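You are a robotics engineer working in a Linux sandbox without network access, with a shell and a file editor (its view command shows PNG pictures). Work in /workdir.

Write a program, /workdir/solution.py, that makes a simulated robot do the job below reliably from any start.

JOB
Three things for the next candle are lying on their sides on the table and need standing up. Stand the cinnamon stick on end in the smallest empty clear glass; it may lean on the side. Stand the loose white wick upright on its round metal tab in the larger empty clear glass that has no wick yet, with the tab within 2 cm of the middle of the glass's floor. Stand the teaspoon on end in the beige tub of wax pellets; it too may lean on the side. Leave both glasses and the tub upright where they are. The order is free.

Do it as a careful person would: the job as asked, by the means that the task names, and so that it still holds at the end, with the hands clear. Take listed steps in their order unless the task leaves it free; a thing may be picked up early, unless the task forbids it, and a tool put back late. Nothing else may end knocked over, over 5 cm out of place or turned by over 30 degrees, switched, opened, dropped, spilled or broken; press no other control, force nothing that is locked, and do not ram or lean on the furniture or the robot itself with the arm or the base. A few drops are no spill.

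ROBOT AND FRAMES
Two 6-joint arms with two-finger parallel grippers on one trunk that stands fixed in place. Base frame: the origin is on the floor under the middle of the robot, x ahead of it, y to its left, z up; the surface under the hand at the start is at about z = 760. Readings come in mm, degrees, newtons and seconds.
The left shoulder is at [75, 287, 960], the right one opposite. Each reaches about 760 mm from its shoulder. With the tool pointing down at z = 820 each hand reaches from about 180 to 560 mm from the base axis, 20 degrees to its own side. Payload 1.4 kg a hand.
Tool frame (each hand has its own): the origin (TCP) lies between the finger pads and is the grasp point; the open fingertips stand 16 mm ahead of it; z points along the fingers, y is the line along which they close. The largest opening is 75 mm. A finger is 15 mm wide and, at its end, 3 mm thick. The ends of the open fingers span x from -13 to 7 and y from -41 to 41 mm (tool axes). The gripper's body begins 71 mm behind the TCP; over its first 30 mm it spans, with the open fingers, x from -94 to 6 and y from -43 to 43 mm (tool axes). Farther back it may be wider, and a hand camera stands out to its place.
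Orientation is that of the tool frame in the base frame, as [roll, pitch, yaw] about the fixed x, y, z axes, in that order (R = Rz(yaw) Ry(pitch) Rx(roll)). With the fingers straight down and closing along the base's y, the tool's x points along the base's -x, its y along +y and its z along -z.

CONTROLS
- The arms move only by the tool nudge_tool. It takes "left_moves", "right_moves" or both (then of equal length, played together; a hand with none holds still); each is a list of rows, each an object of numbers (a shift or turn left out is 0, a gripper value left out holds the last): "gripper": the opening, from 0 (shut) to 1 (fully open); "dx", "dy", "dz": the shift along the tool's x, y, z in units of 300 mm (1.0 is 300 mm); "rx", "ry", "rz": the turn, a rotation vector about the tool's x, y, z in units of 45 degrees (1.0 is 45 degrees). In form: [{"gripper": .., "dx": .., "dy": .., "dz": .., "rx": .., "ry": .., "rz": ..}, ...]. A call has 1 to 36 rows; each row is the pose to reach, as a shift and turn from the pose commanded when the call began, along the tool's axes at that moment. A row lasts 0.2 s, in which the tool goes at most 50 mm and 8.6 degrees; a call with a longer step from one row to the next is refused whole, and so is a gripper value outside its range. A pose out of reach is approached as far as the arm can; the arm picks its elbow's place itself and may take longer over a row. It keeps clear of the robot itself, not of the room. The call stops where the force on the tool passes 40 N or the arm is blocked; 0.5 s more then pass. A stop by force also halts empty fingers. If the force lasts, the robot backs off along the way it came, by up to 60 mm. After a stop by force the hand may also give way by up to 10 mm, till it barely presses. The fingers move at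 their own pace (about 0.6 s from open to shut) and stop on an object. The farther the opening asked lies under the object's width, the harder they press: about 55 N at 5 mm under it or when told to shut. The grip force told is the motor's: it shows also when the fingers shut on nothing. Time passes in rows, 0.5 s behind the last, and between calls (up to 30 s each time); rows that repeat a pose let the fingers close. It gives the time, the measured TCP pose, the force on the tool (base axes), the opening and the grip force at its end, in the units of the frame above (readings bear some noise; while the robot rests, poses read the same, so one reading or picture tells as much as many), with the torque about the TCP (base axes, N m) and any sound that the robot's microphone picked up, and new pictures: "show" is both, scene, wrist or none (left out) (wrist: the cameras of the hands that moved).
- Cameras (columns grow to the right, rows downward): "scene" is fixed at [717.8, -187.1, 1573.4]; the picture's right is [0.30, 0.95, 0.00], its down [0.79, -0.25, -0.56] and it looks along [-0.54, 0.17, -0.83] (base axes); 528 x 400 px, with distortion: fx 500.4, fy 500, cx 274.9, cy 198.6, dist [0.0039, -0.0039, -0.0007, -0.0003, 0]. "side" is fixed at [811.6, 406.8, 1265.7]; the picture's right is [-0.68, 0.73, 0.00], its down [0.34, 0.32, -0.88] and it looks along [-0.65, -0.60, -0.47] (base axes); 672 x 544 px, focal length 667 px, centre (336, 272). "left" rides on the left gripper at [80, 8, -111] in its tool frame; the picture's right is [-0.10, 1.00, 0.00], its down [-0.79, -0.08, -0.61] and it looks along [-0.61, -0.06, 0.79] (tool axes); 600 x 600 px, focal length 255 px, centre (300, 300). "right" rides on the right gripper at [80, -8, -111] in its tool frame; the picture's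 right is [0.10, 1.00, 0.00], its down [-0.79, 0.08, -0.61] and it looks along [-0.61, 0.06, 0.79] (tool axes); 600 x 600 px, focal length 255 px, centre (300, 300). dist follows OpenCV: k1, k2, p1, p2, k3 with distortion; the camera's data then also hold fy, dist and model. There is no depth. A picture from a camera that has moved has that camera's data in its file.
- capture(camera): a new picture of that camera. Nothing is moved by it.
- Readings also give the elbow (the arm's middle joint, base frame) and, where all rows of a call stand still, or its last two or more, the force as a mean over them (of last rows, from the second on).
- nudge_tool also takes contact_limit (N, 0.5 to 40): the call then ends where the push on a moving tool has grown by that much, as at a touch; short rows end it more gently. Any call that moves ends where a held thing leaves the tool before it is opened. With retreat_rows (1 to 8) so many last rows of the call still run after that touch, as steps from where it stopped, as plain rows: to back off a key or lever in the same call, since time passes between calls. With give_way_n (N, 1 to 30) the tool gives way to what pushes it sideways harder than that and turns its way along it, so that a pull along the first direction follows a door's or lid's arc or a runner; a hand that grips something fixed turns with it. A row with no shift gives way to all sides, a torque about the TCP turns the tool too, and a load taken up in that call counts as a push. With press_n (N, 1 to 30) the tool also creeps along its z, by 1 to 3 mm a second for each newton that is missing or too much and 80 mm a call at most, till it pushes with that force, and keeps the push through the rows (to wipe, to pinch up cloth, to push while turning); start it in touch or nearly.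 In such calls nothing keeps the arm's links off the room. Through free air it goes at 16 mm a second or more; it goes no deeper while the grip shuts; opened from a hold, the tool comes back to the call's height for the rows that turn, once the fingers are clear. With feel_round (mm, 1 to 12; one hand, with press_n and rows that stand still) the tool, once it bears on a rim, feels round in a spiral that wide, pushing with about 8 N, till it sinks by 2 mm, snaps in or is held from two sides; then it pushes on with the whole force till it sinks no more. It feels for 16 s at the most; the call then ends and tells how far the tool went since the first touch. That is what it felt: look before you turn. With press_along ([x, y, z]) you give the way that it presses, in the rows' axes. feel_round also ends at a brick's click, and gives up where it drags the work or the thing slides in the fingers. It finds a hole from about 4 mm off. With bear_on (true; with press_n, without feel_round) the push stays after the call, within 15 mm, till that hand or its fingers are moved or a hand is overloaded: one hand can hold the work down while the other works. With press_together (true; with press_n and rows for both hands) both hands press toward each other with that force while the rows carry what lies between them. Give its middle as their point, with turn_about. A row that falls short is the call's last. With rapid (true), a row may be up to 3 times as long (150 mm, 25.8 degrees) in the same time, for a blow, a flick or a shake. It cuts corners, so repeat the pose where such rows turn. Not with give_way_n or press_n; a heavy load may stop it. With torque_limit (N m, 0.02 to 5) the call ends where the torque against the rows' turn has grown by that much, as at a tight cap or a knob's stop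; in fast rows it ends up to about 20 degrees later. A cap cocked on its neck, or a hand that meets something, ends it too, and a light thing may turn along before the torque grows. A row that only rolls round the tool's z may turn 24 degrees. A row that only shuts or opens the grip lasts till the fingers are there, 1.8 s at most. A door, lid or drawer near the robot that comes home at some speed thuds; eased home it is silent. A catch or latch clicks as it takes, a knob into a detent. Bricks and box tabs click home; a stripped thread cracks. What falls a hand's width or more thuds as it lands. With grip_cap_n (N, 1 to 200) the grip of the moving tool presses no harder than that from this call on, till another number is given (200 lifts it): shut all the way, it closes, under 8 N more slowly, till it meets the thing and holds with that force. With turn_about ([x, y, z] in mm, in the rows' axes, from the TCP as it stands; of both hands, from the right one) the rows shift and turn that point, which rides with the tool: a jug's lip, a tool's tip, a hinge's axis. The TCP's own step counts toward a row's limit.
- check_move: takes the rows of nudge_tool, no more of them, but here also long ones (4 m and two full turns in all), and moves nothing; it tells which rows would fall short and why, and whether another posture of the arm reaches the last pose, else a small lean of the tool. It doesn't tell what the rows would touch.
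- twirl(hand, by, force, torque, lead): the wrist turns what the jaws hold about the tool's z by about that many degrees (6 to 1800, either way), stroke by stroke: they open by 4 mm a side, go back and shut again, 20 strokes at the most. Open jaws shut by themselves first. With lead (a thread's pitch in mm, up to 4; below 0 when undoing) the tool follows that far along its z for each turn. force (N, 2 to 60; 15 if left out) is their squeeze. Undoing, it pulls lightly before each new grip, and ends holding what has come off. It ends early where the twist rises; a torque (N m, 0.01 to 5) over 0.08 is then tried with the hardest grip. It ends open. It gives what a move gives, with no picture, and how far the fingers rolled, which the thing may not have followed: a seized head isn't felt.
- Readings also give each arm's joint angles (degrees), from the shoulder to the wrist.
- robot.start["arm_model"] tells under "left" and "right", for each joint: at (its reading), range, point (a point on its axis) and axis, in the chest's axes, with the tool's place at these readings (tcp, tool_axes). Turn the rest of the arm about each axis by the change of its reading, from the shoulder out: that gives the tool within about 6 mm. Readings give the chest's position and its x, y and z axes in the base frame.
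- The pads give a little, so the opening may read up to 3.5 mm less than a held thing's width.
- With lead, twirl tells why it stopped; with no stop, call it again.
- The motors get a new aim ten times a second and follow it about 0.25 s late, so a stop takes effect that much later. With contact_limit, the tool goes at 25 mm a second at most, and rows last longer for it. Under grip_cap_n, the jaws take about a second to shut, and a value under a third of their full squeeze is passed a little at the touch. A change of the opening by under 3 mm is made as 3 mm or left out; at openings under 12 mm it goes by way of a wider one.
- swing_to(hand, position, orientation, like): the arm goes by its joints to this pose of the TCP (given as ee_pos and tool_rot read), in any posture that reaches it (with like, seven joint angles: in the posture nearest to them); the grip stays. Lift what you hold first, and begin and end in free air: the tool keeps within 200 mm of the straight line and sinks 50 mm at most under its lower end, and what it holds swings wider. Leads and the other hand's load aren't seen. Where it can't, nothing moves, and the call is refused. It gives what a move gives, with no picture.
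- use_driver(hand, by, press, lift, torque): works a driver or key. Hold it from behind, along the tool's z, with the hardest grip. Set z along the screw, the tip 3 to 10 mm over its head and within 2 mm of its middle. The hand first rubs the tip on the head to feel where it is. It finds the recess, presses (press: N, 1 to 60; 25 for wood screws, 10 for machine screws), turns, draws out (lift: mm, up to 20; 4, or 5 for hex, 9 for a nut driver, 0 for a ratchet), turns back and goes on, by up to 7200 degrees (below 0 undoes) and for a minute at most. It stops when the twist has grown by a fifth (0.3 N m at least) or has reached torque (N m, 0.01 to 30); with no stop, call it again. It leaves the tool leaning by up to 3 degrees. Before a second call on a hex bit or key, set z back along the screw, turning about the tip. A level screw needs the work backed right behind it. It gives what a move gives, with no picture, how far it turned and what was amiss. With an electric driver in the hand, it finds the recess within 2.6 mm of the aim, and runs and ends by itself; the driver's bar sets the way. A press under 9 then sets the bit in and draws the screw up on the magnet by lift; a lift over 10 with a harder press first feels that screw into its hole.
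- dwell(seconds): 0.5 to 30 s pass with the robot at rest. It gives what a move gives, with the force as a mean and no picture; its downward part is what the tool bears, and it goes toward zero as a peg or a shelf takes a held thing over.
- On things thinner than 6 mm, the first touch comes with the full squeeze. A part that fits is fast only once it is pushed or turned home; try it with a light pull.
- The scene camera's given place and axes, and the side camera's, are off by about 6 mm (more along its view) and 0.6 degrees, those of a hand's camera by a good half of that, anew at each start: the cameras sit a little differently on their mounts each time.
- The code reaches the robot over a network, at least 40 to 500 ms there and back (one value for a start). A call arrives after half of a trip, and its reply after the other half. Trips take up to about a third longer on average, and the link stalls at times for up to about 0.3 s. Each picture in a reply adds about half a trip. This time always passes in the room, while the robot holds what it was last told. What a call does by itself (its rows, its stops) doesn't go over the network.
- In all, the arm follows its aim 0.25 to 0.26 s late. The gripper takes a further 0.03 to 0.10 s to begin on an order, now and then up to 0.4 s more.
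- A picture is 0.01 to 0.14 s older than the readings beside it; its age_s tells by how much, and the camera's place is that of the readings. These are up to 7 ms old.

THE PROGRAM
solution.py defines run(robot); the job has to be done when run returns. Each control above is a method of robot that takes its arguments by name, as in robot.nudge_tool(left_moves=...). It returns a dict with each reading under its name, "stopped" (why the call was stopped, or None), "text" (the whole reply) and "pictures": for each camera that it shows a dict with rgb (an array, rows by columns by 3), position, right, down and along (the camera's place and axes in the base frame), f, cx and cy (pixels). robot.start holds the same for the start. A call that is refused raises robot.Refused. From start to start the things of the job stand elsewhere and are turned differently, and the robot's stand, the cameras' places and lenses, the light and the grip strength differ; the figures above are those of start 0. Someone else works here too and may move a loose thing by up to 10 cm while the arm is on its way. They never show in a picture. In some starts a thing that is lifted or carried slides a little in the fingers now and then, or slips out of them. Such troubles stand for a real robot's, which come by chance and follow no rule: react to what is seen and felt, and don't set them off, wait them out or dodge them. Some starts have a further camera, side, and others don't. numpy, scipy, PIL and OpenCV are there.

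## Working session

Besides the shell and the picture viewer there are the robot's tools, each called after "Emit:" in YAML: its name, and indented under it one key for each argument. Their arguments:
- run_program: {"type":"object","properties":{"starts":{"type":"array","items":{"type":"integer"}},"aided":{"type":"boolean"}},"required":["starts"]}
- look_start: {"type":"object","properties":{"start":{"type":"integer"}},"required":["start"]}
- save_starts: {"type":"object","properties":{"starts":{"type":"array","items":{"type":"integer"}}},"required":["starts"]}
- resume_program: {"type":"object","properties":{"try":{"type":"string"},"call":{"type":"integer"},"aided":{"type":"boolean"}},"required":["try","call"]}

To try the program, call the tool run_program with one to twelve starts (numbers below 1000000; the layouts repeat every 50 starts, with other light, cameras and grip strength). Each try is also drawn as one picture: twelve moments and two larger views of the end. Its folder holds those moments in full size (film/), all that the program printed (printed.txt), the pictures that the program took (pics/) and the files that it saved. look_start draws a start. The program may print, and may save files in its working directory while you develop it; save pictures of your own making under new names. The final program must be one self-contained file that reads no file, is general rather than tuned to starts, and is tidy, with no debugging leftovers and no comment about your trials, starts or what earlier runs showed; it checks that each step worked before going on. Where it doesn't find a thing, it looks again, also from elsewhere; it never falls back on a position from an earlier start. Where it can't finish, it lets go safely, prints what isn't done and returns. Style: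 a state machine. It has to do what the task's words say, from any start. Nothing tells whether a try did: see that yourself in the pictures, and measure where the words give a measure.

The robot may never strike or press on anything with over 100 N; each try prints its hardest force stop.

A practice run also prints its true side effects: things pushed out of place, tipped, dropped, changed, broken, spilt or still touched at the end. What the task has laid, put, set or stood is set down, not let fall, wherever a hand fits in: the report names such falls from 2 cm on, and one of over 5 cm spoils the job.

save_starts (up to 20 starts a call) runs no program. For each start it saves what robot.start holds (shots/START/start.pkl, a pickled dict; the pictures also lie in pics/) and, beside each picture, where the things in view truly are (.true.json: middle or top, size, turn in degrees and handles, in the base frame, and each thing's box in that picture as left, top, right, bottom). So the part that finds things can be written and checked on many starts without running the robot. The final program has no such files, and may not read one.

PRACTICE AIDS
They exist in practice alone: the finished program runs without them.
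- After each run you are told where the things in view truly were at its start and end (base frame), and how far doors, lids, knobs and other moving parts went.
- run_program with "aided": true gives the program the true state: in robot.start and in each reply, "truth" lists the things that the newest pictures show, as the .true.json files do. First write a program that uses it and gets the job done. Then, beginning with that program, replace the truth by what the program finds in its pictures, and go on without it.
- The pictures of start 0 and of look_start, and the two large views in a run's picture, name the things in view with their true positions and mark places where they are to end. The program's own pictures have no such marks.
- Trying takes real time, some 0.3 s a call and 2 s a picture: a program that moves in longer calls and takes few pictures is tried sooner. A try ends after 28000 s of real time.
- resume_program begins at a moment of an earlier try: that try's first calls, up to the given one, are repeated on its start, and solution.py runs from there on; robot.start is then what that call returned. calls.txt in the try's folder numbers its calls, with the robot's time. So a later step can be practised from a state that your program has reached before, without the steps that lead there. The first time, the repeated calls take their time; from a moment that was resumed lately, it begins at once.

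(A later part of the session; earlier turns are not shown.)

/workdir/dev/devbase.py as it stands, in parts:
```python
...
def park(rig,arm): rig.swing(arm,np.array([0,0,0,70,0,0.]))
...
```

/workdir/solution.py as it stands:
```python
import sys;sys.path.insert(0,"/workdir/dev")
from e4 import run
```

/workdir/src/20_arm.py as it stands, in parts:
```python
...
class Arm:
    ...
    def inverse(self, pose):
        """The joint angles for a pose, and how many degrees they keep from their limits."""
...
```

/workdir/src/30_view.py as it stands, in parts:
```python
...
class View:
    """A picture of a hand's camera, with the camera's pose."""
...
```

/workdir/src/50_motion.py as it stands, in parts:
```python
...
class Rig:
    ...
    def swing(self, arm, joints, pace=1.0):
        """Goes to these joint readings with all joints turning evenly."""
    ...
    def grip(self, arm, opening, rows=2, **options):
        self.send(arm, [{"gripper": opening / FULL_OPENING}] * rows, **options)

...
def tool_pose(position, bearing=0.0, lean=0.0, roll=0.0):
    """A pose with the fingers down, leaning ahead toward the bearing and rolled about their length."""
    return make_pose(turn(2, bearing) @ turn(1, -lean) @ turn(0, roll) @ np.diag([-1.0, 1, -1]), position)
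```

```bash
cd /workdir; cat src/50_motion.py src/60_room.py; cat dev/lib.py dev/devbase.py dev/truth.py dev/feas.py dev/load.py dev/align.py dev/pm.py dev/out.sh
```

```text
# ---------------------------------------------------------------- moving

FULL_OPENING = 75.0


class Rig:
    """The robot's controls in terms of true poses."""

    def __init__(self, robot):
        self.robot = robot
        self.arms = {name: Arm(name, robot.start) for name in ("left", "right")}
        self.map = None
        self.reply = robot.start

    def other(self, arm):
        return self.arms["right" if arm.name == "left" else "left"]

    def send(self, arm, rows, **options):
        self.reply = self.robot.nudge_tool(**{arm.name + "_moves": rows}, **options)
        for each in self.arms.values():
            each.take_readings(self.reply)
        return not self.reply["stopped"]

    def follow(self, arm, readings, **options):
        """Moves through poses given as readings, in calls of at most 36 rows; False if it was stopped."""
        for first in range(0, len(readings), 34):
            rows = []
            for reading in readings[first:first + 34]:
                step = np.linalg.inv(arm.reading) @ reading
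                values = np.concatenate([step[:3, 3] / 300, to_rotvec(step[:3, :3]) / 45])
                rows.append(dict(zip(("dx", "dy", "dz", "rx", "ry", "rz"), values.tolist())))
            if not self.send(arm, rows + rows[-1:], **options):
                return False
        return True

    def swing(self, arm, joints, pace=1.0):
        """Goes to these joint readings with all joints turning evenly."""
        samples = [arm.forward(arm.joints + t * (joints - arm.joints)) for t in np.linspace(0, 1, 9)]
        steps = np.array([step_between(a, b) for a, b in zip(samples, samples[1:])])
        rows = 8 * max(np.linalg.norm(steps[:, :3], axis=1).max() / 36, np.linalg.norm(steps[:, 3:], axis=1).max() / 6)
        count = int(rows / pace) + 2
        return self.follow(arm, [arm.forward(arm.joints + t * (joints - arm.joints))
                                 for t in np.linspace(0, 1, count + 1)[1:]])

    def line(self, arm, pose, stride=12.0, **options):
        """Goes straight to a true pose, by about stride mm a row."""
        step = step_between(arm.reading, arm.forward(arm.solve(pose)[0]))
        count = int(max(np.linalg.norm(step[:3]) / stride, np.linalg.norm(step[3:]) / 4)) + 1
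        return self.follow(arm, [displaced(arm.reading, t * step) for t in np.linspace(0, 1, count + 1)[1:]], **options)

    def settle(self, arm, pose, tolerance=1.0):
        """Takes out what the soft joints leave between the tool and a true pose."""
        for _ in range(5):
            miss = step_between(arm.true_pose(), pose)
            if np.linalg.norm(miss[:3]) < tolerance and np.linalg.norm(miss[3:]) < 0.5 * tolerance:
                break
            self.follow(arm, [displaced(arm.reading, 0.7 * miss)])

    def grip(self, arm, opening, rows=2, **options):
        self.send(arm, [{"gripper": opening / FULL_OPENING}] * rows, **options)

    def look(self, arm):
        view = View(self.robot.capture(camera=arm.name)["pictures"][arm.name], arm)
        if self.map is not None:
            self.map.locate(view)
        return view


def tool_pose(position, bearing=0.0, lean=0.0, roll=0.0):
    """A pose with the fingers down, leaning ahead toward the bearing and rolled about their length."""
    return make_pose(turn(2, bearing) @ turn(1, -lean) @ turn(0, roll) @ np.diag([-1.0, 1, -1]), position)


# ---------------------------------------------------------------- keeping clear

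# Cuts through a finger: the tool's z, the x of its back edge and its thickness; its front edge is at x = 6.
FINGER_CUTS = ((16, -5, 3), (8, -13, 4), (0, -21, 6), (-15, -36, 11), (-30, -52, 18), (-43, -72, 25), (-56, -92, 30),
               (-70, -94, 32))
STAND_FRONT, STAND_TOP, STAND_END = 175.0, 897.0, 390.0
JOINT_MARGIN = 4.0


def hand_balls(opening, side):
    """Balls (x, y, z, radius) in the tool frame that outline the fingers, the gripper and its camera."""
    balls = [(x, sign * y, z, 0) for z, back, thickness in FINGER_CUTS for x in np.linspace(back, 6, 2 - back // 25)
             for y in (opening / 2, opening / 2 + thickness) for sign in (-1, 1)]
    balls += [(x, y, z, 0) for x in (-94, -60, -25, 0) for y in (-47, 0, 47) for z in (-85, -105)]
    balls += [(-44, 0, -130, 32), (-44, 0, -166, 50), (20, 0, -118, 10), (50, 0, -118, 10), (89, 8 * side, -122, 21)]
    return np.array(balls, float)


def arm_balls(arm, joints, opening, load=None):
    """The middles and radii of balls that cover an arm and its load, and which of them may touch the table."""
    balls = hand_balls(opening, arm.side)
    if load is not None:
        balls = np.vstack([balls, load.balls()])
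    places = arm.chain(joints + arm.errors[:6])[0]
    forearm = np.array([[0, 1], [0.2, 0.8], [0.4, 0.6], [0.6, 0.4], [0.8, 0.2], [1, 0]]) @ places[..., 2:4, :]
    middles = np.concatenate([transform(arm.true_pose(joints), balls[:, :3]), forearm], axis=-2)
    return middles, np.append(balls[:, 3], [50, 38, 38, 38, 38, 50]), np.append(balls[:, 2] > -45, [False] * 6)


class Room:
    """What stands on the table, as upright cylinders (x, y, radius, top) under the things' names."""

    def __init__(self, rig):
        self.rig = rig
        self.cylinders = {}

    def gaps(self, points, skip=()):
        """The distance from each point to the nearest thing on the table."""
        x, y, radius, top = np.vstack([c for name, c in self.cylinders.items() if name not in skip] + [(0, 0, 0, 0)]).T
        aside = np.hypot(points[..., :1] - x, points[..., 1:2] - y) - radius
        return np.hypot(np.maximum(aside, 0), np.maximum(points[..., 2:] - top, 0)).min(axis=-1)

    def clearance(self, arm, joints, opening, load=None, skip=(), at_table=False):
        """How far the arm keeps from the things, the table, the robot's stand and the other arm."""
        middles, radii, may_touch = arm_balls(arm, joints, opening, load)
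        x, y, z = np.moveaxis(middles, -1, 0)
        other = self.rig.other(arm)
        others, other_radii, _ = arm_balls(other, other.joints, other.width)
        gaps = [self.gaps(middles, skip), np.where(may_touch & at_table, np.inf, z - TABLE_Z), STAND_END + y,
                np.hypot(np.maximum(x - STAND_FRONT, 0), np.maximum(z - STAND_TOP, 0)), x - 60]
        coarse = np.maximum(other_radii, 20)[::-1], others[::-1]
        pick = np.r_[0:11, 11:len(others):6]
        gaps.append((np.linalg.norm(middles[..., None, :] - coarse[1][pick], axis=-1) - coarse[0][pick]).min(axis=-1) - 15)
        return (np.min(gaps, axis=0) - radii).min(axis=-1)

    def route(self, arm, goal, opening, load=None, skip=()):
        """Joint postures through which the arm gets to the goal with room to spare, or None."""
        def clearance(joints):
            return self.clearance(arm, joints, opening, load, skip)

        def free(a, b, wanted):
            share = np.linspace(0, 1, 3 + int(np.abs(b - a).max() / 3))
            gaps = clearance(a + share[:, None] * (b - a))
            return np.all(gaps > np.minimum(np.minimum(gaps[0] + 3 * wanted * share, gaps[-1] + 3 * wanted * (1 - share)) - 2, wanted))

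        spread = np.linspace(0.1, 1, 120)[:, None] * [40, 50, 50, 60, 50, 60]
        vias = (arm.joints + goal) / 2 + spread * np.random.default_rng(0).normal(size=spread.shape)
        vias = np.clip(vias, JOINT_LOW + 2 * JOINT_MARGIN, JOINT_HIGH - 2 * JOINT_MARGIN)
        vias = vias[clearance(vias) > 40]
        for wanted in (28, 15):
            if free(arm.joints, goal, wanted):
                return [goal]
            for via in vias:
                if free(arm.joints, via, wanted) and free(via, goal, wanted):
                    return [via, goal]
        return None

import glob,pickle,time,sys
class GiveUp(Exception): pass
for _f in sorted(glob.glob('/workdir/src/[1-9]*.py')): exec(compile(open(_f).read(),_f,'exec'))
np.set_printoptions(precision=2,suppress=True,linewidth=170)
import sys;sys.path.insert(0,'/workdir/dev')
from lib import *
def survey_poses(arm):
    s=arm.side
    L=[((300,250,980),0,0,0),((340,90,960),-20,5,10),((290,60,950),-110,10,-10),((470,40,980),-50,35,0),((500,230,970),-100,10,15),((400,220,940),70,10,-10),((330,160,950),10,35,0),((420,120,950),-10,0,-25)]
    return [tool_pose((p[0],s*p[1],p[2]),s*b,l,s*r) for p,b,l,r in L]
def park(rig,arm): rig.swing(arm,np.array([0,0,0,70,0,0.]))
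def calib(rig):
    V=[]
    for a in rig.arms.values(): rig.grip(a,0,grip_cap_n=10);park(rig,a)
    for a in rig.arms.values():
        for P in survey_poses(a):
            rig.swing(a,a.inverse(P)[0]);V.append(rig.look(a))
        park(rig,a)
    rig.map=TableMap(V,list(rig.arms.values()))
    for a in rig.arms.values(): print(a.errors)
    return V
if __name__=='__main__':
    st=pickle.load(open('/workdir/shots/0/start.pkl','rb'))
    for h in ('left','right'):
        a=Arm(h,st)
        for P in survey_poses(a): print(*a.inverse(P))
        print(a.forward([0,0,0,70,0,0])[:3,3])
    a=Arm('left',st);print(a.inverse(tool_pose((380,30,1120),-45,42,0)))
    a=Arm('right',st);print(a.inverse(tool_pose((330,0,920),80,80,0)))
from lib import *
import json
def things(s):
    th={}
    for ss in (s%50,s%50+50):
        for f in glob.glob(f'/workdir/shots/{ss}/pics/*.true.json'):
            for t in json.load(open(f))['things']:
                if 'centre' in t: th.setdefault(t['name'],t)
    w=np.array(th['tabbed wick']['centre'])
    th.setdefault('amber candle jar',{'centre':list(w+[249,183,52])})
    return th
from truth import *
def hand(w,side):
    P=[]
    for z,xb,t in ((16,-5,3),(8,-13,4),(0,-21,6),(-15,-36,11),(-30,-52,18),(-43,-72,25),(-56,-92,30),(-70,-94,32)):
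        for x in np.linspace(xb,6,2+int(-xb/25)):
            for y in (-1,1): P.append((x,y*(w/2+t),z,0));P.append((x,y*w/2,z,0))
    for z in (-85,-105):
        for x in (-94,-60,-25,0):
            for y in (-47,0,47): P.append((x,y,z,0))
    P+=[(-44,0,-130,32),(-44,0,-166,50),(89,8*side,-122,21),(20,0,-118,10),(50,0,-118,10)]
    return np.array(P,float)
def clear(arm,T,H,cyl):
    j,m=arm.inverse(T)
    if m<3: return m,-99
    pl=arm.chain(j)[0]
    P=np.vstack([transform(T,H[:,:3]),pl[3],(pl[3]*3+pl[2])/4]);r=np.r_[H[:,3],50,35]
    d=np.hypot(np.maximum(np.linalg.norm(P[:,None,:2]-cyl[:,:2],axis=2)-cyl[:,2],0),np.maximum(P[:,2:]-cyl[:,3],0)).min(1)-r
    beam=np.hypot(np.maximum(P[:,0]-175,0),np.maximum(P[:,2]-897,0))-r
    tab=np.where(np.r_[H[:,2],-200,-200]<-45,P[:,2]-760-r,99)
    return m,min(d.min(),beam.min(),tab.min(),(P[:,1]-r+390).min())
def frame(d,n,lam,sg,pin):
    # d: down end, n: approach (perp. to d); sg=+1 x-down
    z=np.cos(np.radians(lam))*n+np.sin(np.radians(lam))*d;x=sg*(np.cos(np.radians(lam))*d-np.sin(np.radians(lam))*n)
    R=np.array([x,np.cross(z,x),z]).T;return make_pose(R,pin-R@[0,0,14])
if __name__=='__main__':
  st=pickle.load(open('/workdir/shots/0/start.pkl','rb'));arms=[Arm(h,st) for h in ('left','right')]
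  for s in range(50):
    th=things(s)
    if 'spare jar' not in th: continue
    cyl=np.array([[*th[n]['centre'][:2],r,z] for n,r,z in (('spare jar',39,842),('votive glass',27,822),('wax pellet tub',57,848),('amber candle jar',85,873))])
    txt=f'{s:2d}'
    for n,tg,L,e,fl in (('tabbed wick','spare jar',120,12,767),('cinnamon stick','votive glass',84,10,767),('teaspoon','wax pellet tub',140,20,764)):
        c=np.array(th[n]['centre']);d0=heading(th[n]['yaw']);txt+=' | '
        for arm in arms:
            H=hand(30,arm.side)
            for sg in (1,-1):
                good=[]
                for lam in (0,5,10,15,20,25,30,35,40,45):
                    g=False
                    for d in ([d0,-d0] if 'cinn' in n else [d0]):
                        pin=c-d*(L/2-e);pin[2]=763
                        T=frame(d,-UP,lam,sg,pin);g|=clear(arm,T,H,cyl)[1]>10 and clear(arm,shifted(T,[0,0,60]),H,cyl)[1]>10
                    if not g: continue
                    for az in range(-180,180,10):
                        T=frame(-UP,heading(az),lam,sg,np.r_[th[tg]['centre'][:2],fl+L-e])
                        if clear(arm,T,H,cyl)[1]>9 and arm.inverse(shifted(T,[0,0,100]))[1]>3: good.append(lam);break
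                txt+=(f"{arm.name[0]}{'+' if sg>0 else '-'}{good[0]}-{good[-1]}" if good else '').ljust(8)
    print(txt)
from lib import *
import json
def rundir(n): return glob.glob(f'/workdir/runs/{int(n):03d}_*')[0]
def load_run(n):
    d=rundir(n);s=int(d.split('start')[-1]);start=pickle.load(open(f'/workdir/shots/{s}/start.pkl','rb'))
    arms={h:Arm(h,start) for h in ('left','right')};V=[]
    for f in sorted(glob.glob(d+'/pics/*.png')):
        k,h=f.split('/')[-1][:-4].split('_')
        if h in arms and int(k)>0:
            p=json.load(open(f[:-3]+'json'));p['rgb']=cv2.imread(f)[:,:,::-1];a=arms[h]
            a.joints=a.inverse(camera_pose(p)@np.linalg.inv(a.mount))[0];v=View(p,a);v.k=int(k);V.append(v)
    return arms,V
from lib import *
def to_truth(M,wick_start):
    P,D=pickle.load(open('/workdir/dev/ref.pkl','rb'));P=P[::3]+np.array(wick_start)-[310,-90,765];D=D[::3];k=slice(0,None,max(1,len(M.points)//5000))
    i,j=match_marks((M.points[k,:2],None,M.looks[k]),(P[:,:2],None,D));a,b=M.points[k][i],P[j]
    R=Rotation.align_vectors(np.r_[b-b.mean(0),[[0,0,1e4]]],np.r_[a-a.mean(0),[[0,0,1e4]]])[0].as_matrix()
    G=make_pose(R,b.mean(0)-R@a.mean(0));sc=np.linalg.norm(b-b.mean(0),axis=1).sum()/np.linalg.norm(a-a.mean(0),axis=1).sum()
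    return G,(len(i),round(100*sc-100,2))
import sys,glob,cv2,numpy as np
d=glob.glob(f'/workdir/runs/{int(sys.argv[1]):03d}_*')[0];fs=sorted(f for f in glob.glob(d+'/pics/*.png') if 'side' not in f and ('scene' not in f or 'S' in sys.argv))
a,b=int(sys.argv[2]),int(sys.argv[3]) or None;cols=int(sys.argv[4]);sz=int(sys.argv[5]) if len(sys.argv)>5 else 600
ims=[]
for f in fs[a:b]:
    im=cv2.imread(f);im=cv2.copyMakeBorder(im,0,600-im.shape[0],0,600-im.shape[1],0)[:450];im=cv2.resize(im,(sz,sz*3//4),interpolation=cv2.INTER_AREA);cv2.putText(im,f.split('/')[-1][:-4],(3,15),0,.5,(0,0,255),1);ims.append(im)
while len(ims)%cols: ims.append(ims[0]*0)
cv2.imwrite('/tmp/m.png',np.vstack([np.hstack(ims[i:i+cols]) for i in range(0,len(ims),cols)]));print(len(fs))
#!/bin/bash
cut -c1-${2:-150} /workdir/runs/$(printf %03d $1)_*/printed.txt
```

```bash
cd /workdir; cat dev/e4.py; ls runs; ls runs/008_start0; cat shots/0/pics/000_scene.true.json | head -c 3000
```

```text
from devbase import *
from feas import frame
SPEC={'tabbed wick':('spare jar',120,12,767,3,2),'cinnamon stick':('votive glass',84,10,767,19,5),'teaspoon':('wax pellet tub',140,20,764,9,5)}
class Load:
    def __init__(s,foot,top,r): s.foot,s.top,s.r=foot,top,r
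    def balls(s): return np.c_[np.linspace(s.foot,s.top,7),[s.r]*7]
GI=np.eye(4)
def conv(t):
    t=dict(t);t['centre']=transform(GI,t['centre']).round(1);t['yaw']=round(t['yaw']+to_rotvec(GI[:3,:3])[2],1);return t
def tr(robot,name,cams=('scene',)):
    for c in cams:
        r=robot.capture(camera=c)
        for t in (r['truth']['things'] if isinstance(r['truth'],dict) else r['truth']):
            if t['name']==name and 'centre' in t: return conv(t)
def short(t): return None if t is None else f"{t['centre']} {t['yaw']} {t['tilt']} {t['foot_top_z']}"
def go(rig,room,arm,T,w,load=None,skip=()):
    rt=room.route(arm,arm.solve(T)[0],w,load,skip);print('route',None if rt is None else len(rt))
    for j in rt: rig.swing(arm,j)
def st(rig,arm,T,tag): print(tag,step_between(T,arm.true_pose()),rig.reply[arm.name+'_wrist_force'],arm.width,rig.reply['stopped'],[l for l in rig.reply['text'].split('\n') if ':' not in l or 'sound' in l or 'reach' in l])
def run(robot):
    from truth import things
    rig=Rig(robot);V=calib(rig);room=Room(rig)
    th={t['name']:t for t in (robot.start['truth']['things'] if isinstance(robot.start['truth'],dict) else robot.start['truth']) if 'centre' in t}
    from align import to_truth
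    G,q=to_truth(rig.map,th['tabbed wick']['centre']);GI[:]=np.linalg.inv(G);print('gauge',step_between(np.eye(4),G),q);th={n:conv(t) for n,t in th.items() if 'yaw' in t}
    th.setdefault('amber candle jar',{'centre':np.array(th['tabbed wick']['centre'])+[249,183,52]})
    for n,r,z in (('spare jar',39,842),('votive glass',27,822),('wax pellet tub',57,848),('amber candle jar',85,873)): room.cylinders[n]=np.array([[*th[n]['centre'][:2],r,z]])
    for n,(tg,L,e,fl,w,pz) in list(SPEC.items())[:1]:
        t=tr(robot,n) or th[n];c=np.array(t['centre']);d0=heading(t['yaw']);best=None
        for arm in rig.arms.values():
          for lam in (25,20,30,15,10,5):
            for d in ([d0,-d0] if 'cinn' in n else [d0]):
                pin=c-d*(L/2-e);T=frame(d,-UP,lam,1,pin);T[2,3]+=760-transform(T,[-5,0,16])[2]
                j,m=arm.solve(np.array([T,shifted(T,[0,0,50])]))
                if m.min()<3 or room.clearance(arm,j,w+20,at_table=True).min()<8: continue
                pin[2]=760+pz;dd=d+UP*(0.05 if 'wick' in n else 0);Ti=np.linalg.inv(T)
                load=Load(transform(Ti,pin+unit(dd)*(L-e)),transform(Ti,pin-unit(dd)*e),8);ax=unit(load.foot-load.top)
                for az in range(-180,180,10):
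                    R=frame(-UP,heading(az),lam,1,pin)[:3,:3];R=Rotation.align_vectors([-UP],[R@ax])[0].as_matrix()@R
                    P=make_pose(R,np.r_[th[tg]['centre'][:2],fl]-R@load.foot);j,m=arm.solve(np.array([P,shifted(P,[0,0,110])]))
                    sc=min(m.min(),15)+min(room.clearance(arm,j,w+20).min(),20)-abs(j[0,4])/20-abs(lam-22)/2
                    if m.min()>4 and room.clearance(arm,j,w+20).min()>6 and (best is None or sc>best[0]): best=(sc,arm,lam,az,T,P,load)
        if best is None: print(n,'no plan');continue
        sc,arm,lam,az,T,P,load=best;print('==',n,arm.name,lam,az,short(t))
        rig.grip(arm,w+20,grip_cap_n=200);go(rig,room,arm,shifted(T,[0,0,50]),w+20);v=rig.look(arm);print('corr',arm.correction)
        rig.line(arm,shifted(T,[0,0,10]));rig.settle(arm,shifted(T,[0,0,10]));st(rig,arm,T,'above')
        zs=[]
        for k in range(8):
            rig.follow(arm,[shifted(arm.reading,[0,0,-2])]*2);zs.append(step_between(T,arm.true_pose())[2])
        print(np.array(zs))
        rig.look(arm);st(rig,arm,T,'seen')
        rig.follow(arm,[shifted(arm.reading,[0,0,2])]*2)
        rig.grip(arm,0,rows=5,grip_cap_n=25);st(rig,arm,T,'shut');print(short(tr(robot,n,(arm.name,'scene'))))
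        rig.line(arm,shifted(T,[0,0,50]));rig.settle(arm,shifted(T,[0,0,50]),5);st(rig,arm,T,'lifted')
        def rel():
            t=tr(robot,n,(arm.name,'scene'));print(short(t),'pred',transform(arm.true_pose(),(load.foot+load.top)/2),'tilt',angle_between(arm.true_pose()[:3,:3]@(load.top-load.foot),UP))
        rel();go(rig,room,arm,shifted(P,[0,0,110]),w,load);rig.look(arm);print('corr',arm.correction);rig.settle(arm,shifted(P,[0,0,110]));st(rig,arm,P,'hover');rel()
        for hh in (60,35,10):
            rig.line(arm,shifted(P,[0,0,hh]),stride=6);st(rig,arm,P,'lower')
        rig.look(arm);print('corr',arm.correction);rig.settle(arm,shifted(P,[0,0,8]));st(rig,arm,P,'low');rel()
        zs=[]
        for k in range(6):
            rig.follow(arm,[shifted(arm.reading,[0,0,-2])]*2);zs.append(step_between(P,arm.true_pose())[2])
        print(np.array(zs));st(rig,arm,P,'down')
        rel();rig.grip(arm,w+22,rows=5);print('released',short(tr(robot,n,(arm.name,'scene'))))
        P1=arm.true_pose();foot=transform(P1,load.foot)
        for tilt,ax,up in ((0,1,4),(3,1,1),(-3,0,1),(5,1,1),(5,0,1),(0,1,9),(7,1,1),(9,0,1),(12,1,1)):
            rig.settle(arm,P1,.7);rig.grip(arm,0,rows=4);rig.line(arm,shifted(P1,[0,0,10]));ax=P1[:3,1] if ax else np.cross(P1[:3,1],UP);Rt=from_rotvec(tilt*ax)
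            Q=make_pose(Rt,foot-Rt@foot+[0,0,up])@P1;rig.line(arm,shifted(Q,[0,0,3]));rig.settle(arm,Q,.7);a=short(tr(robot,n,(arm.name,)))
            rig.grip(arm,w+30,rows=8);t=tr(robot,n,(arm.name,'scene'));print(tilt,up,'held',a,'->',short(t))
            if t is None or t['foot_top_z'][1]<884:break
            P1=shifted(P1,np.r_[t['centre'][:2]-foot[:2],0]);foot=transform(P1,load.foot);rig.line(arm,P1)
        print(time.process_time())
        back=shifted(arm.true_pose(),-45*arm.true_pose()[:3,2]);rig.line(arm,back,stride=6);print('back',short(tr(robot,n,(arm.name,'scene'))))
        rig.line(arm,shifted(back,[0,0,50]))
        room.cylinders[n]=np.array([[*th[tg]['centre'][:2],15,fl+L]])
        for j in room.route(arm,np.array([0,0,0,70,0,0.]),w+22): rig.swing(arm,j)
004_start0
005_start3
006_start7
007_start5
008_start0
008_start8
calls.txt
film
film.png
pics
printed.txt
solution.py
{"time_s": 0.0, "things": [{"name": "cinnamon stick", "centre": [280.0, -10.0, 765.0], "size": [84.0, 19.0, 9.0], "yaw": -90.0, "tilt": 0, "foot_top_z": [760.0, 769.0], "box": [274, 223, 319, 243]}, {"name": "votive glass", "top": [472.0, -84.0, 767.0], "size": [31.0, 31.0], "yaw": -112.0}, {"name": "tabbed wick", "centre": [310.0, -90.0, 765.0], "size": [14.0, 14.0, 120.0], "yaw": -90.0, "tilt": 93, "foot_top_z": [755.0, 774.0], "box": [226, 250, 292, 272]}, {"name": "middle of the spare jar's floor", "top": [437.0, -268.0, 767.0], "size": [10.0, 10.0], "yaw": 5.0}, {"name": "teaspoon", "centre": [270.0, 124.0, 767.0], "size": [140.0, 29.0, 14.0], "yaw": 25.0, "tilt": 0, "foot_top_z": [760.0, 774.0], "handles": [[252.0, 116.0, 767.0]], "box": [334, 189, 392, 234]}, {"name": "wax pellet tub", "centre": [430.0, 110.0, 804.0], "size": [114.0, 114.0, 88.0], "yaw": -90.0, "tilt": 0, "foot_top_z":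 [760.0, 848.0], "box": [361, 235, 437, 315]}, {"name": "spare jar", "centre": [437.0, -268.0, 801.0], "size": [78.0, 78.0, 82.0], "yaw": 5.0, "tilt": 0, "foot_top_z": [760.0, 842.0], "box": [140, 316, 198, 380]}, {"name": "votive glass", "centre": [472.0, -84.0, 791.0], "size": [54.0, 54.0, 62.0], "yaw": -112.0, "tilt": 0, "foot_top_z": [760.0, 822.0], "box": [275, 314, 310, 358]}, {"name": "rosewood chopstick", "centre": [552.0, 116.0, 843.0], "size": [215.0, 8.0, 8.0], "yaw": 77.0, "tilt": 0, "foot_top_z": [838.0, 848.0], "box": [367, 330, 511, 347]}, {"name": "rose petal", "centre": [479.0, 204.0, 763.0], "size": [17.0, 10.0, 5.0], "yaw": 8.0, "tilt": 0, "foot_top_z": [760.0, 765.0], "box": [449, 294, 457, 302]}, {"name": "rose petal", "centre": [494.0, 218.0, 763.0], "size": [11.0, 10.0, 6.0], "yaw": 6.0, "tilt": 0, "foot_top_z": [760.0, 766.0], "box": [462, 300, 468, 306]}, {"name": "rose petal", "centre": [512.0, 199.0, 763.0], "size": [14.0, 10.0, 6.0], "yaw": 11.0, "tilt": 0, "foot_top_z": [760.0, 766.0], "box": [456, 313, 464, 319]}, {"name": "amber candle jar", "centre": [559.0, 93.0, 817.0], "size": [124.0, 123.0, 113.0], "yaw": -90.0, "tilt": 0, "foot_top_z": [760.0, 873.0], "box": [376, 313, 464, 404]}, {"name": "rose petal", "centre": [521.0, 205.0, 763.0], "size": [15.0, 11.0, 6.0], "yaw": -80.0, "tilt": 0, "foot_top_z": [760.0, 766.0], "box": [463, 318, 470, 324]}, {"name": "rose petal", "centre": [537.0, 198.0, 763.0], "size": [16.0, 16.0, 6.0], "yaw": -57.0, "tilt": 0, "foot_top_z": [760.0, 766.0], "box": [463, 326, 472, 333]}, {"name": "rose bud", "centre": [601.0, 175.0, 765.0], "size": [22.0, 12.0, 10.0], "yaw": -79.0, "tilt": 28, "foot_top_z": [757.0, 774.0], "box": [469, 369, 480, 377]}]}
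```

View /workdir/start0/pics/000_side.png

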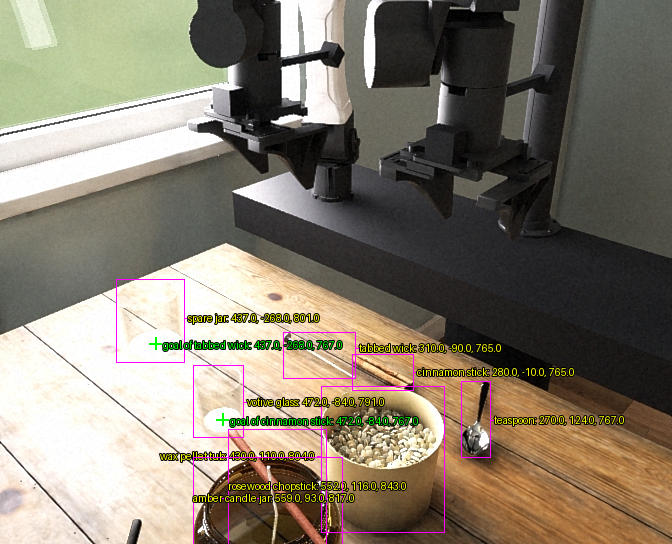

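```bash
cd /workdir; python3 - <<'E'
import glob,cv2,numpy as np
fs=sorted(f for f in glob.glob('runs/008_start0/pics/*.png') if 'side' not in f and 'scene' not in f and '000_' not in f)[:16]
ims=[]
for f in fs:
    im=cv2.imread(f)[:450];im=cv2.resize(im,(480,360),interpolation=cv2.INTER_AREA);cv2.putText(im,f.split('/')[-1][:-4],(3,15),0,.5,(0,0,255),1);ims.append(im)
cv2.imwrite('/tmp/m.png',np.vstack([np.hstack(ims[i:i+4]) for i in range(0,16,4)]))
E
cat runs/008_start0/calls.txt | head -50 | cut -c1-140
```

```text
1 5.6 s nudge_tool
2 8.2 s nudge_tool
3 13.8 s nudge_tool
4 15.8 s nudge_tool
5 17.7 s nudge_tool
6 17.8 s capture
7 20.0 s nudge_tool
8 20.1 s capture
9 24.4 s nudge_tool
10 24.5 s capture
11 28.0 s nudge_tool
12 28.1 s capture
13 31.0 s nudge_tool
14 31.1 s capture
15 37.7 s nudge_tool
16 37.8 s capture
17 41.1 s nudge_tool
18 41.2 s capture
19 44.3 s nudge_tool
20 44.4 s capture
21 46.7 s nudge_tool
22 48.5 s nudge_tool
23 48.6 s capture
24 50.8 s nudge_tool
25 50.9 s capture
26 55.2 s nudge_tool
27 55.3 s capture
28 58.8 s nudge_tool
29 58.9 s capture
30 61.7 s nudge_tool
31 61.8 s capture
32 68.5 s nudge_tool
33 68.6 s capture
34 71.9 s nudge_tool
35 72.0 s capture
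36 75.0 s nudge_tool
37 75.1 s capture
38 77.4 s nudge_tool
39 87.0 s capture
40 89.3 s nudge_tool
41 93.8 s nudge_tool
42 93.8 s capture
43 95.9 s nudge_tool
44 96.9 s nudge_tool
45 98.0 s nudge_tool
46 99.0 s nudge_tool
47 100.0 s nudge_tool
48 101.0 s nudge_tool
49 102.5 s nudge_tool
50 103.7 s nudge_tool
```

View /tmp/m.png

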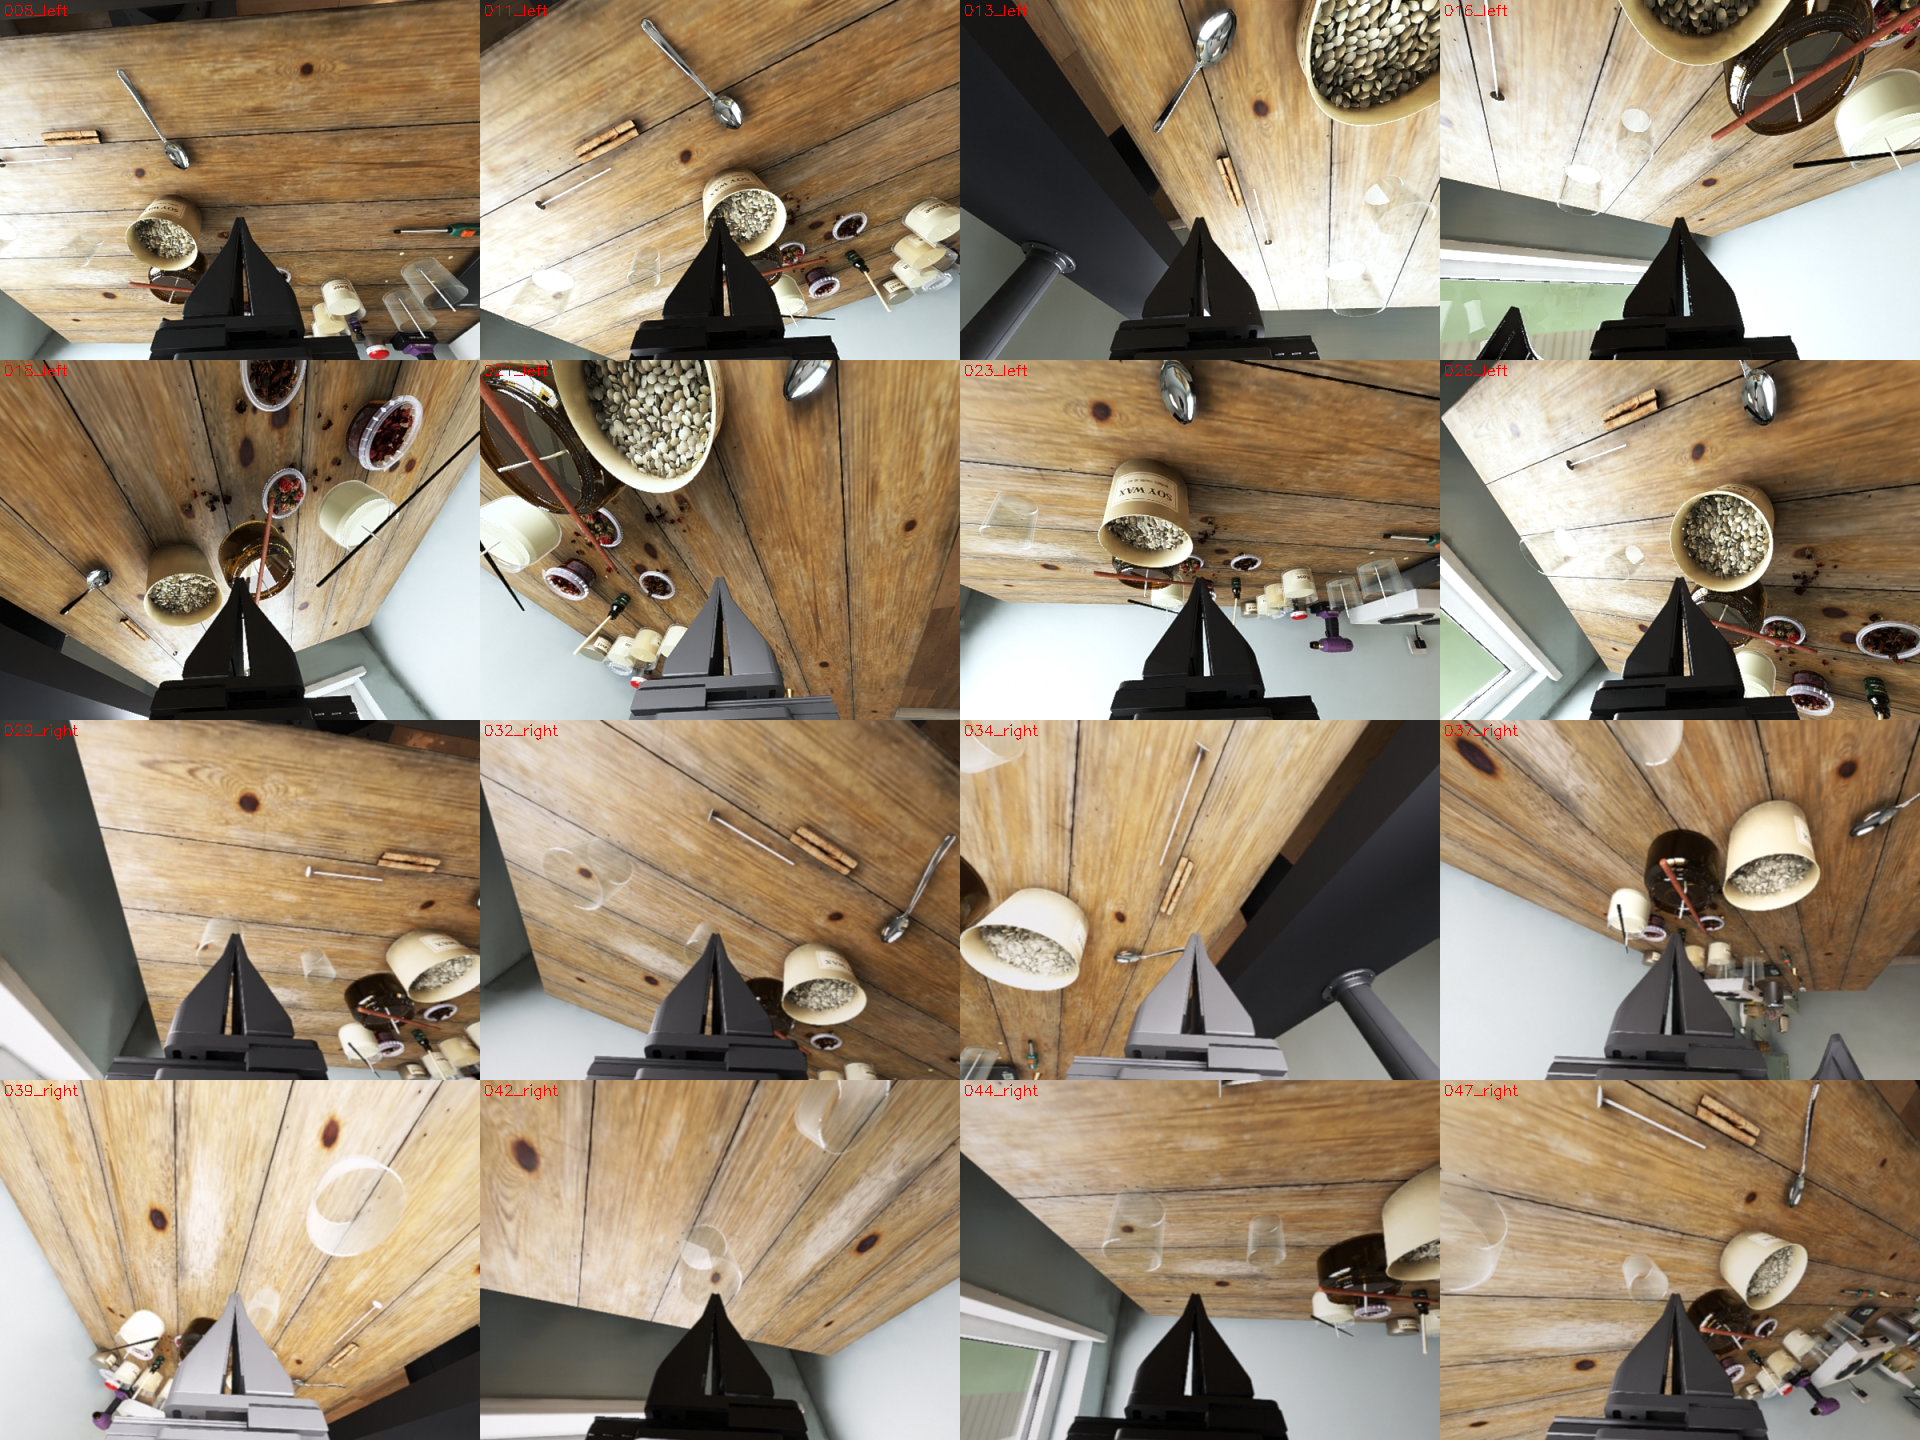

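```bash
cd /workdir; df -h . | tail -1; free -g | head -2; cat > dev/e5.py <<'E'
from devbase import *
def survey_poses(arm):
    s=arm.side
    L=[((290,270,990),0,-10,0),((340,90,970),-20,0,10),((290,60,960),-100,5,-10),((480,40,980),-50,20,0),((540,200,980),-100,5,15),((430,220,960),70,5,-10),((380,170,960),10,35,0),((470,130,970),-10,-5,-15)]
    return [tool_pose((p[0],s*p[1],p[2]),s*b,l,s*r) for p,b,l,r in L]
def tt(r): return {t['name']:t for t in (r['truth']['things'] if isinstance(r['truth'],dict) else r['truth']) if 'centre' in t}
def run(robot):
    rig=Rig(robot);V=[];T=[]
    cap=robot.capture
    for a in rig.arms.values(): rig.grip(a,0,grip_cap_n=10);park(rig,a)
    for a in rig.arms.values():
        for P in survey_poses(a):
            rig.swing(a,a.inverse(P)[0]);r=robot.capture(camera=a.name);V.append(View(r['pictures'][a.name],a));T.append(tt(r))
        park(rig,a)
    pickle.dump(dict(start={k:v for k,v in robot.start.items()},views=[(v.arm.name,v.joints,v.width) for v in V],truth=T),open('survey.pkl','wb'))
if __name__=='__main__':
    st=pickle.load(open('/workdir/shots/0/start.pkl','rb'))
    a=Arm('left',st)
    for P in survey_poses(a): print(*a.inverse(P))
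E
python3 dev/e5.py; printf 'import sys\nsys.path.insert(0,"/workdir/dev")\nfrom e5 import run\n' > solution.py
```

```text
/dev/vda        252G  2.1G   80G   3% /
               total        used        free      shared  buff/cache   available
Mem:               3           0           3           0           0           3
[-5.69  9.63  4.44 85.88 -0.99 -5.6 ] 2.1182813669170173
[-39.02  30.38 -21.13  84.03   9.45 -19.29] 3.9676744362853356
[-47.28  24.02 -10.14  81.14  -9.99  53.59] 6.86107731943838
[-31.19  48.69 -55.08  77.38  -6.33  17.74] 6.917054499807797
[-15.76  37.73 -34.54  71.36  -3.31  83.13] 16.639328133242486
[ -6.86  15.3    1.89  61.93   2.53 -76.18] 26.0731559913105
[-28.24  -1.8   24.15  38.84  20.79 -32.84] 49.159223472304404
[-16.19  63.35 -76.24 106.2  -15.45  -6.4 ] -18.203441598886343
```

```bash
cd /workdir; sed -i 's/((290,270,990),0,-10,0)/((270,270,970),0,-8,0)/; s/((340,90,970),-20,0,10)/((330,90,960),-20,2,10)/; s/((480,40,980),-50,20,0)/((470,40,970),-50,23,0)/; s/((470,130,970),-10,-5,-15)/((440,150,950),-10,5,-18)/' dev/e5.py; python3 dev/e5.py
```

```text
[-6.21  3.73 14.96 79.26 -0.86 -6.15] 8.740989551204223
[-40.22  26.43 -13.27  78.46  10.07 -20.54] 9.538191197447816
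[-47.28  24.02 -10.14  81.14  -9.99  53.59] 6.86107731943838
[-31.48  38.99 -35.2   64.28  -7.13  17.14] 23.722794135499868
[-15.76  37.73 -34.54  71.36  -3.31  83.13] 16.639328133242486
[ -6.86  15.3    1.89  61.93   2.53 -76.18] 26.0731559913105
[-28.24  -1.8   24.15  38.84  20.79 -32.84] 49.159223472304404
[-14.05  34.92 -23.06  71.85 -17.6   -4.23] 16.154386229514017
```

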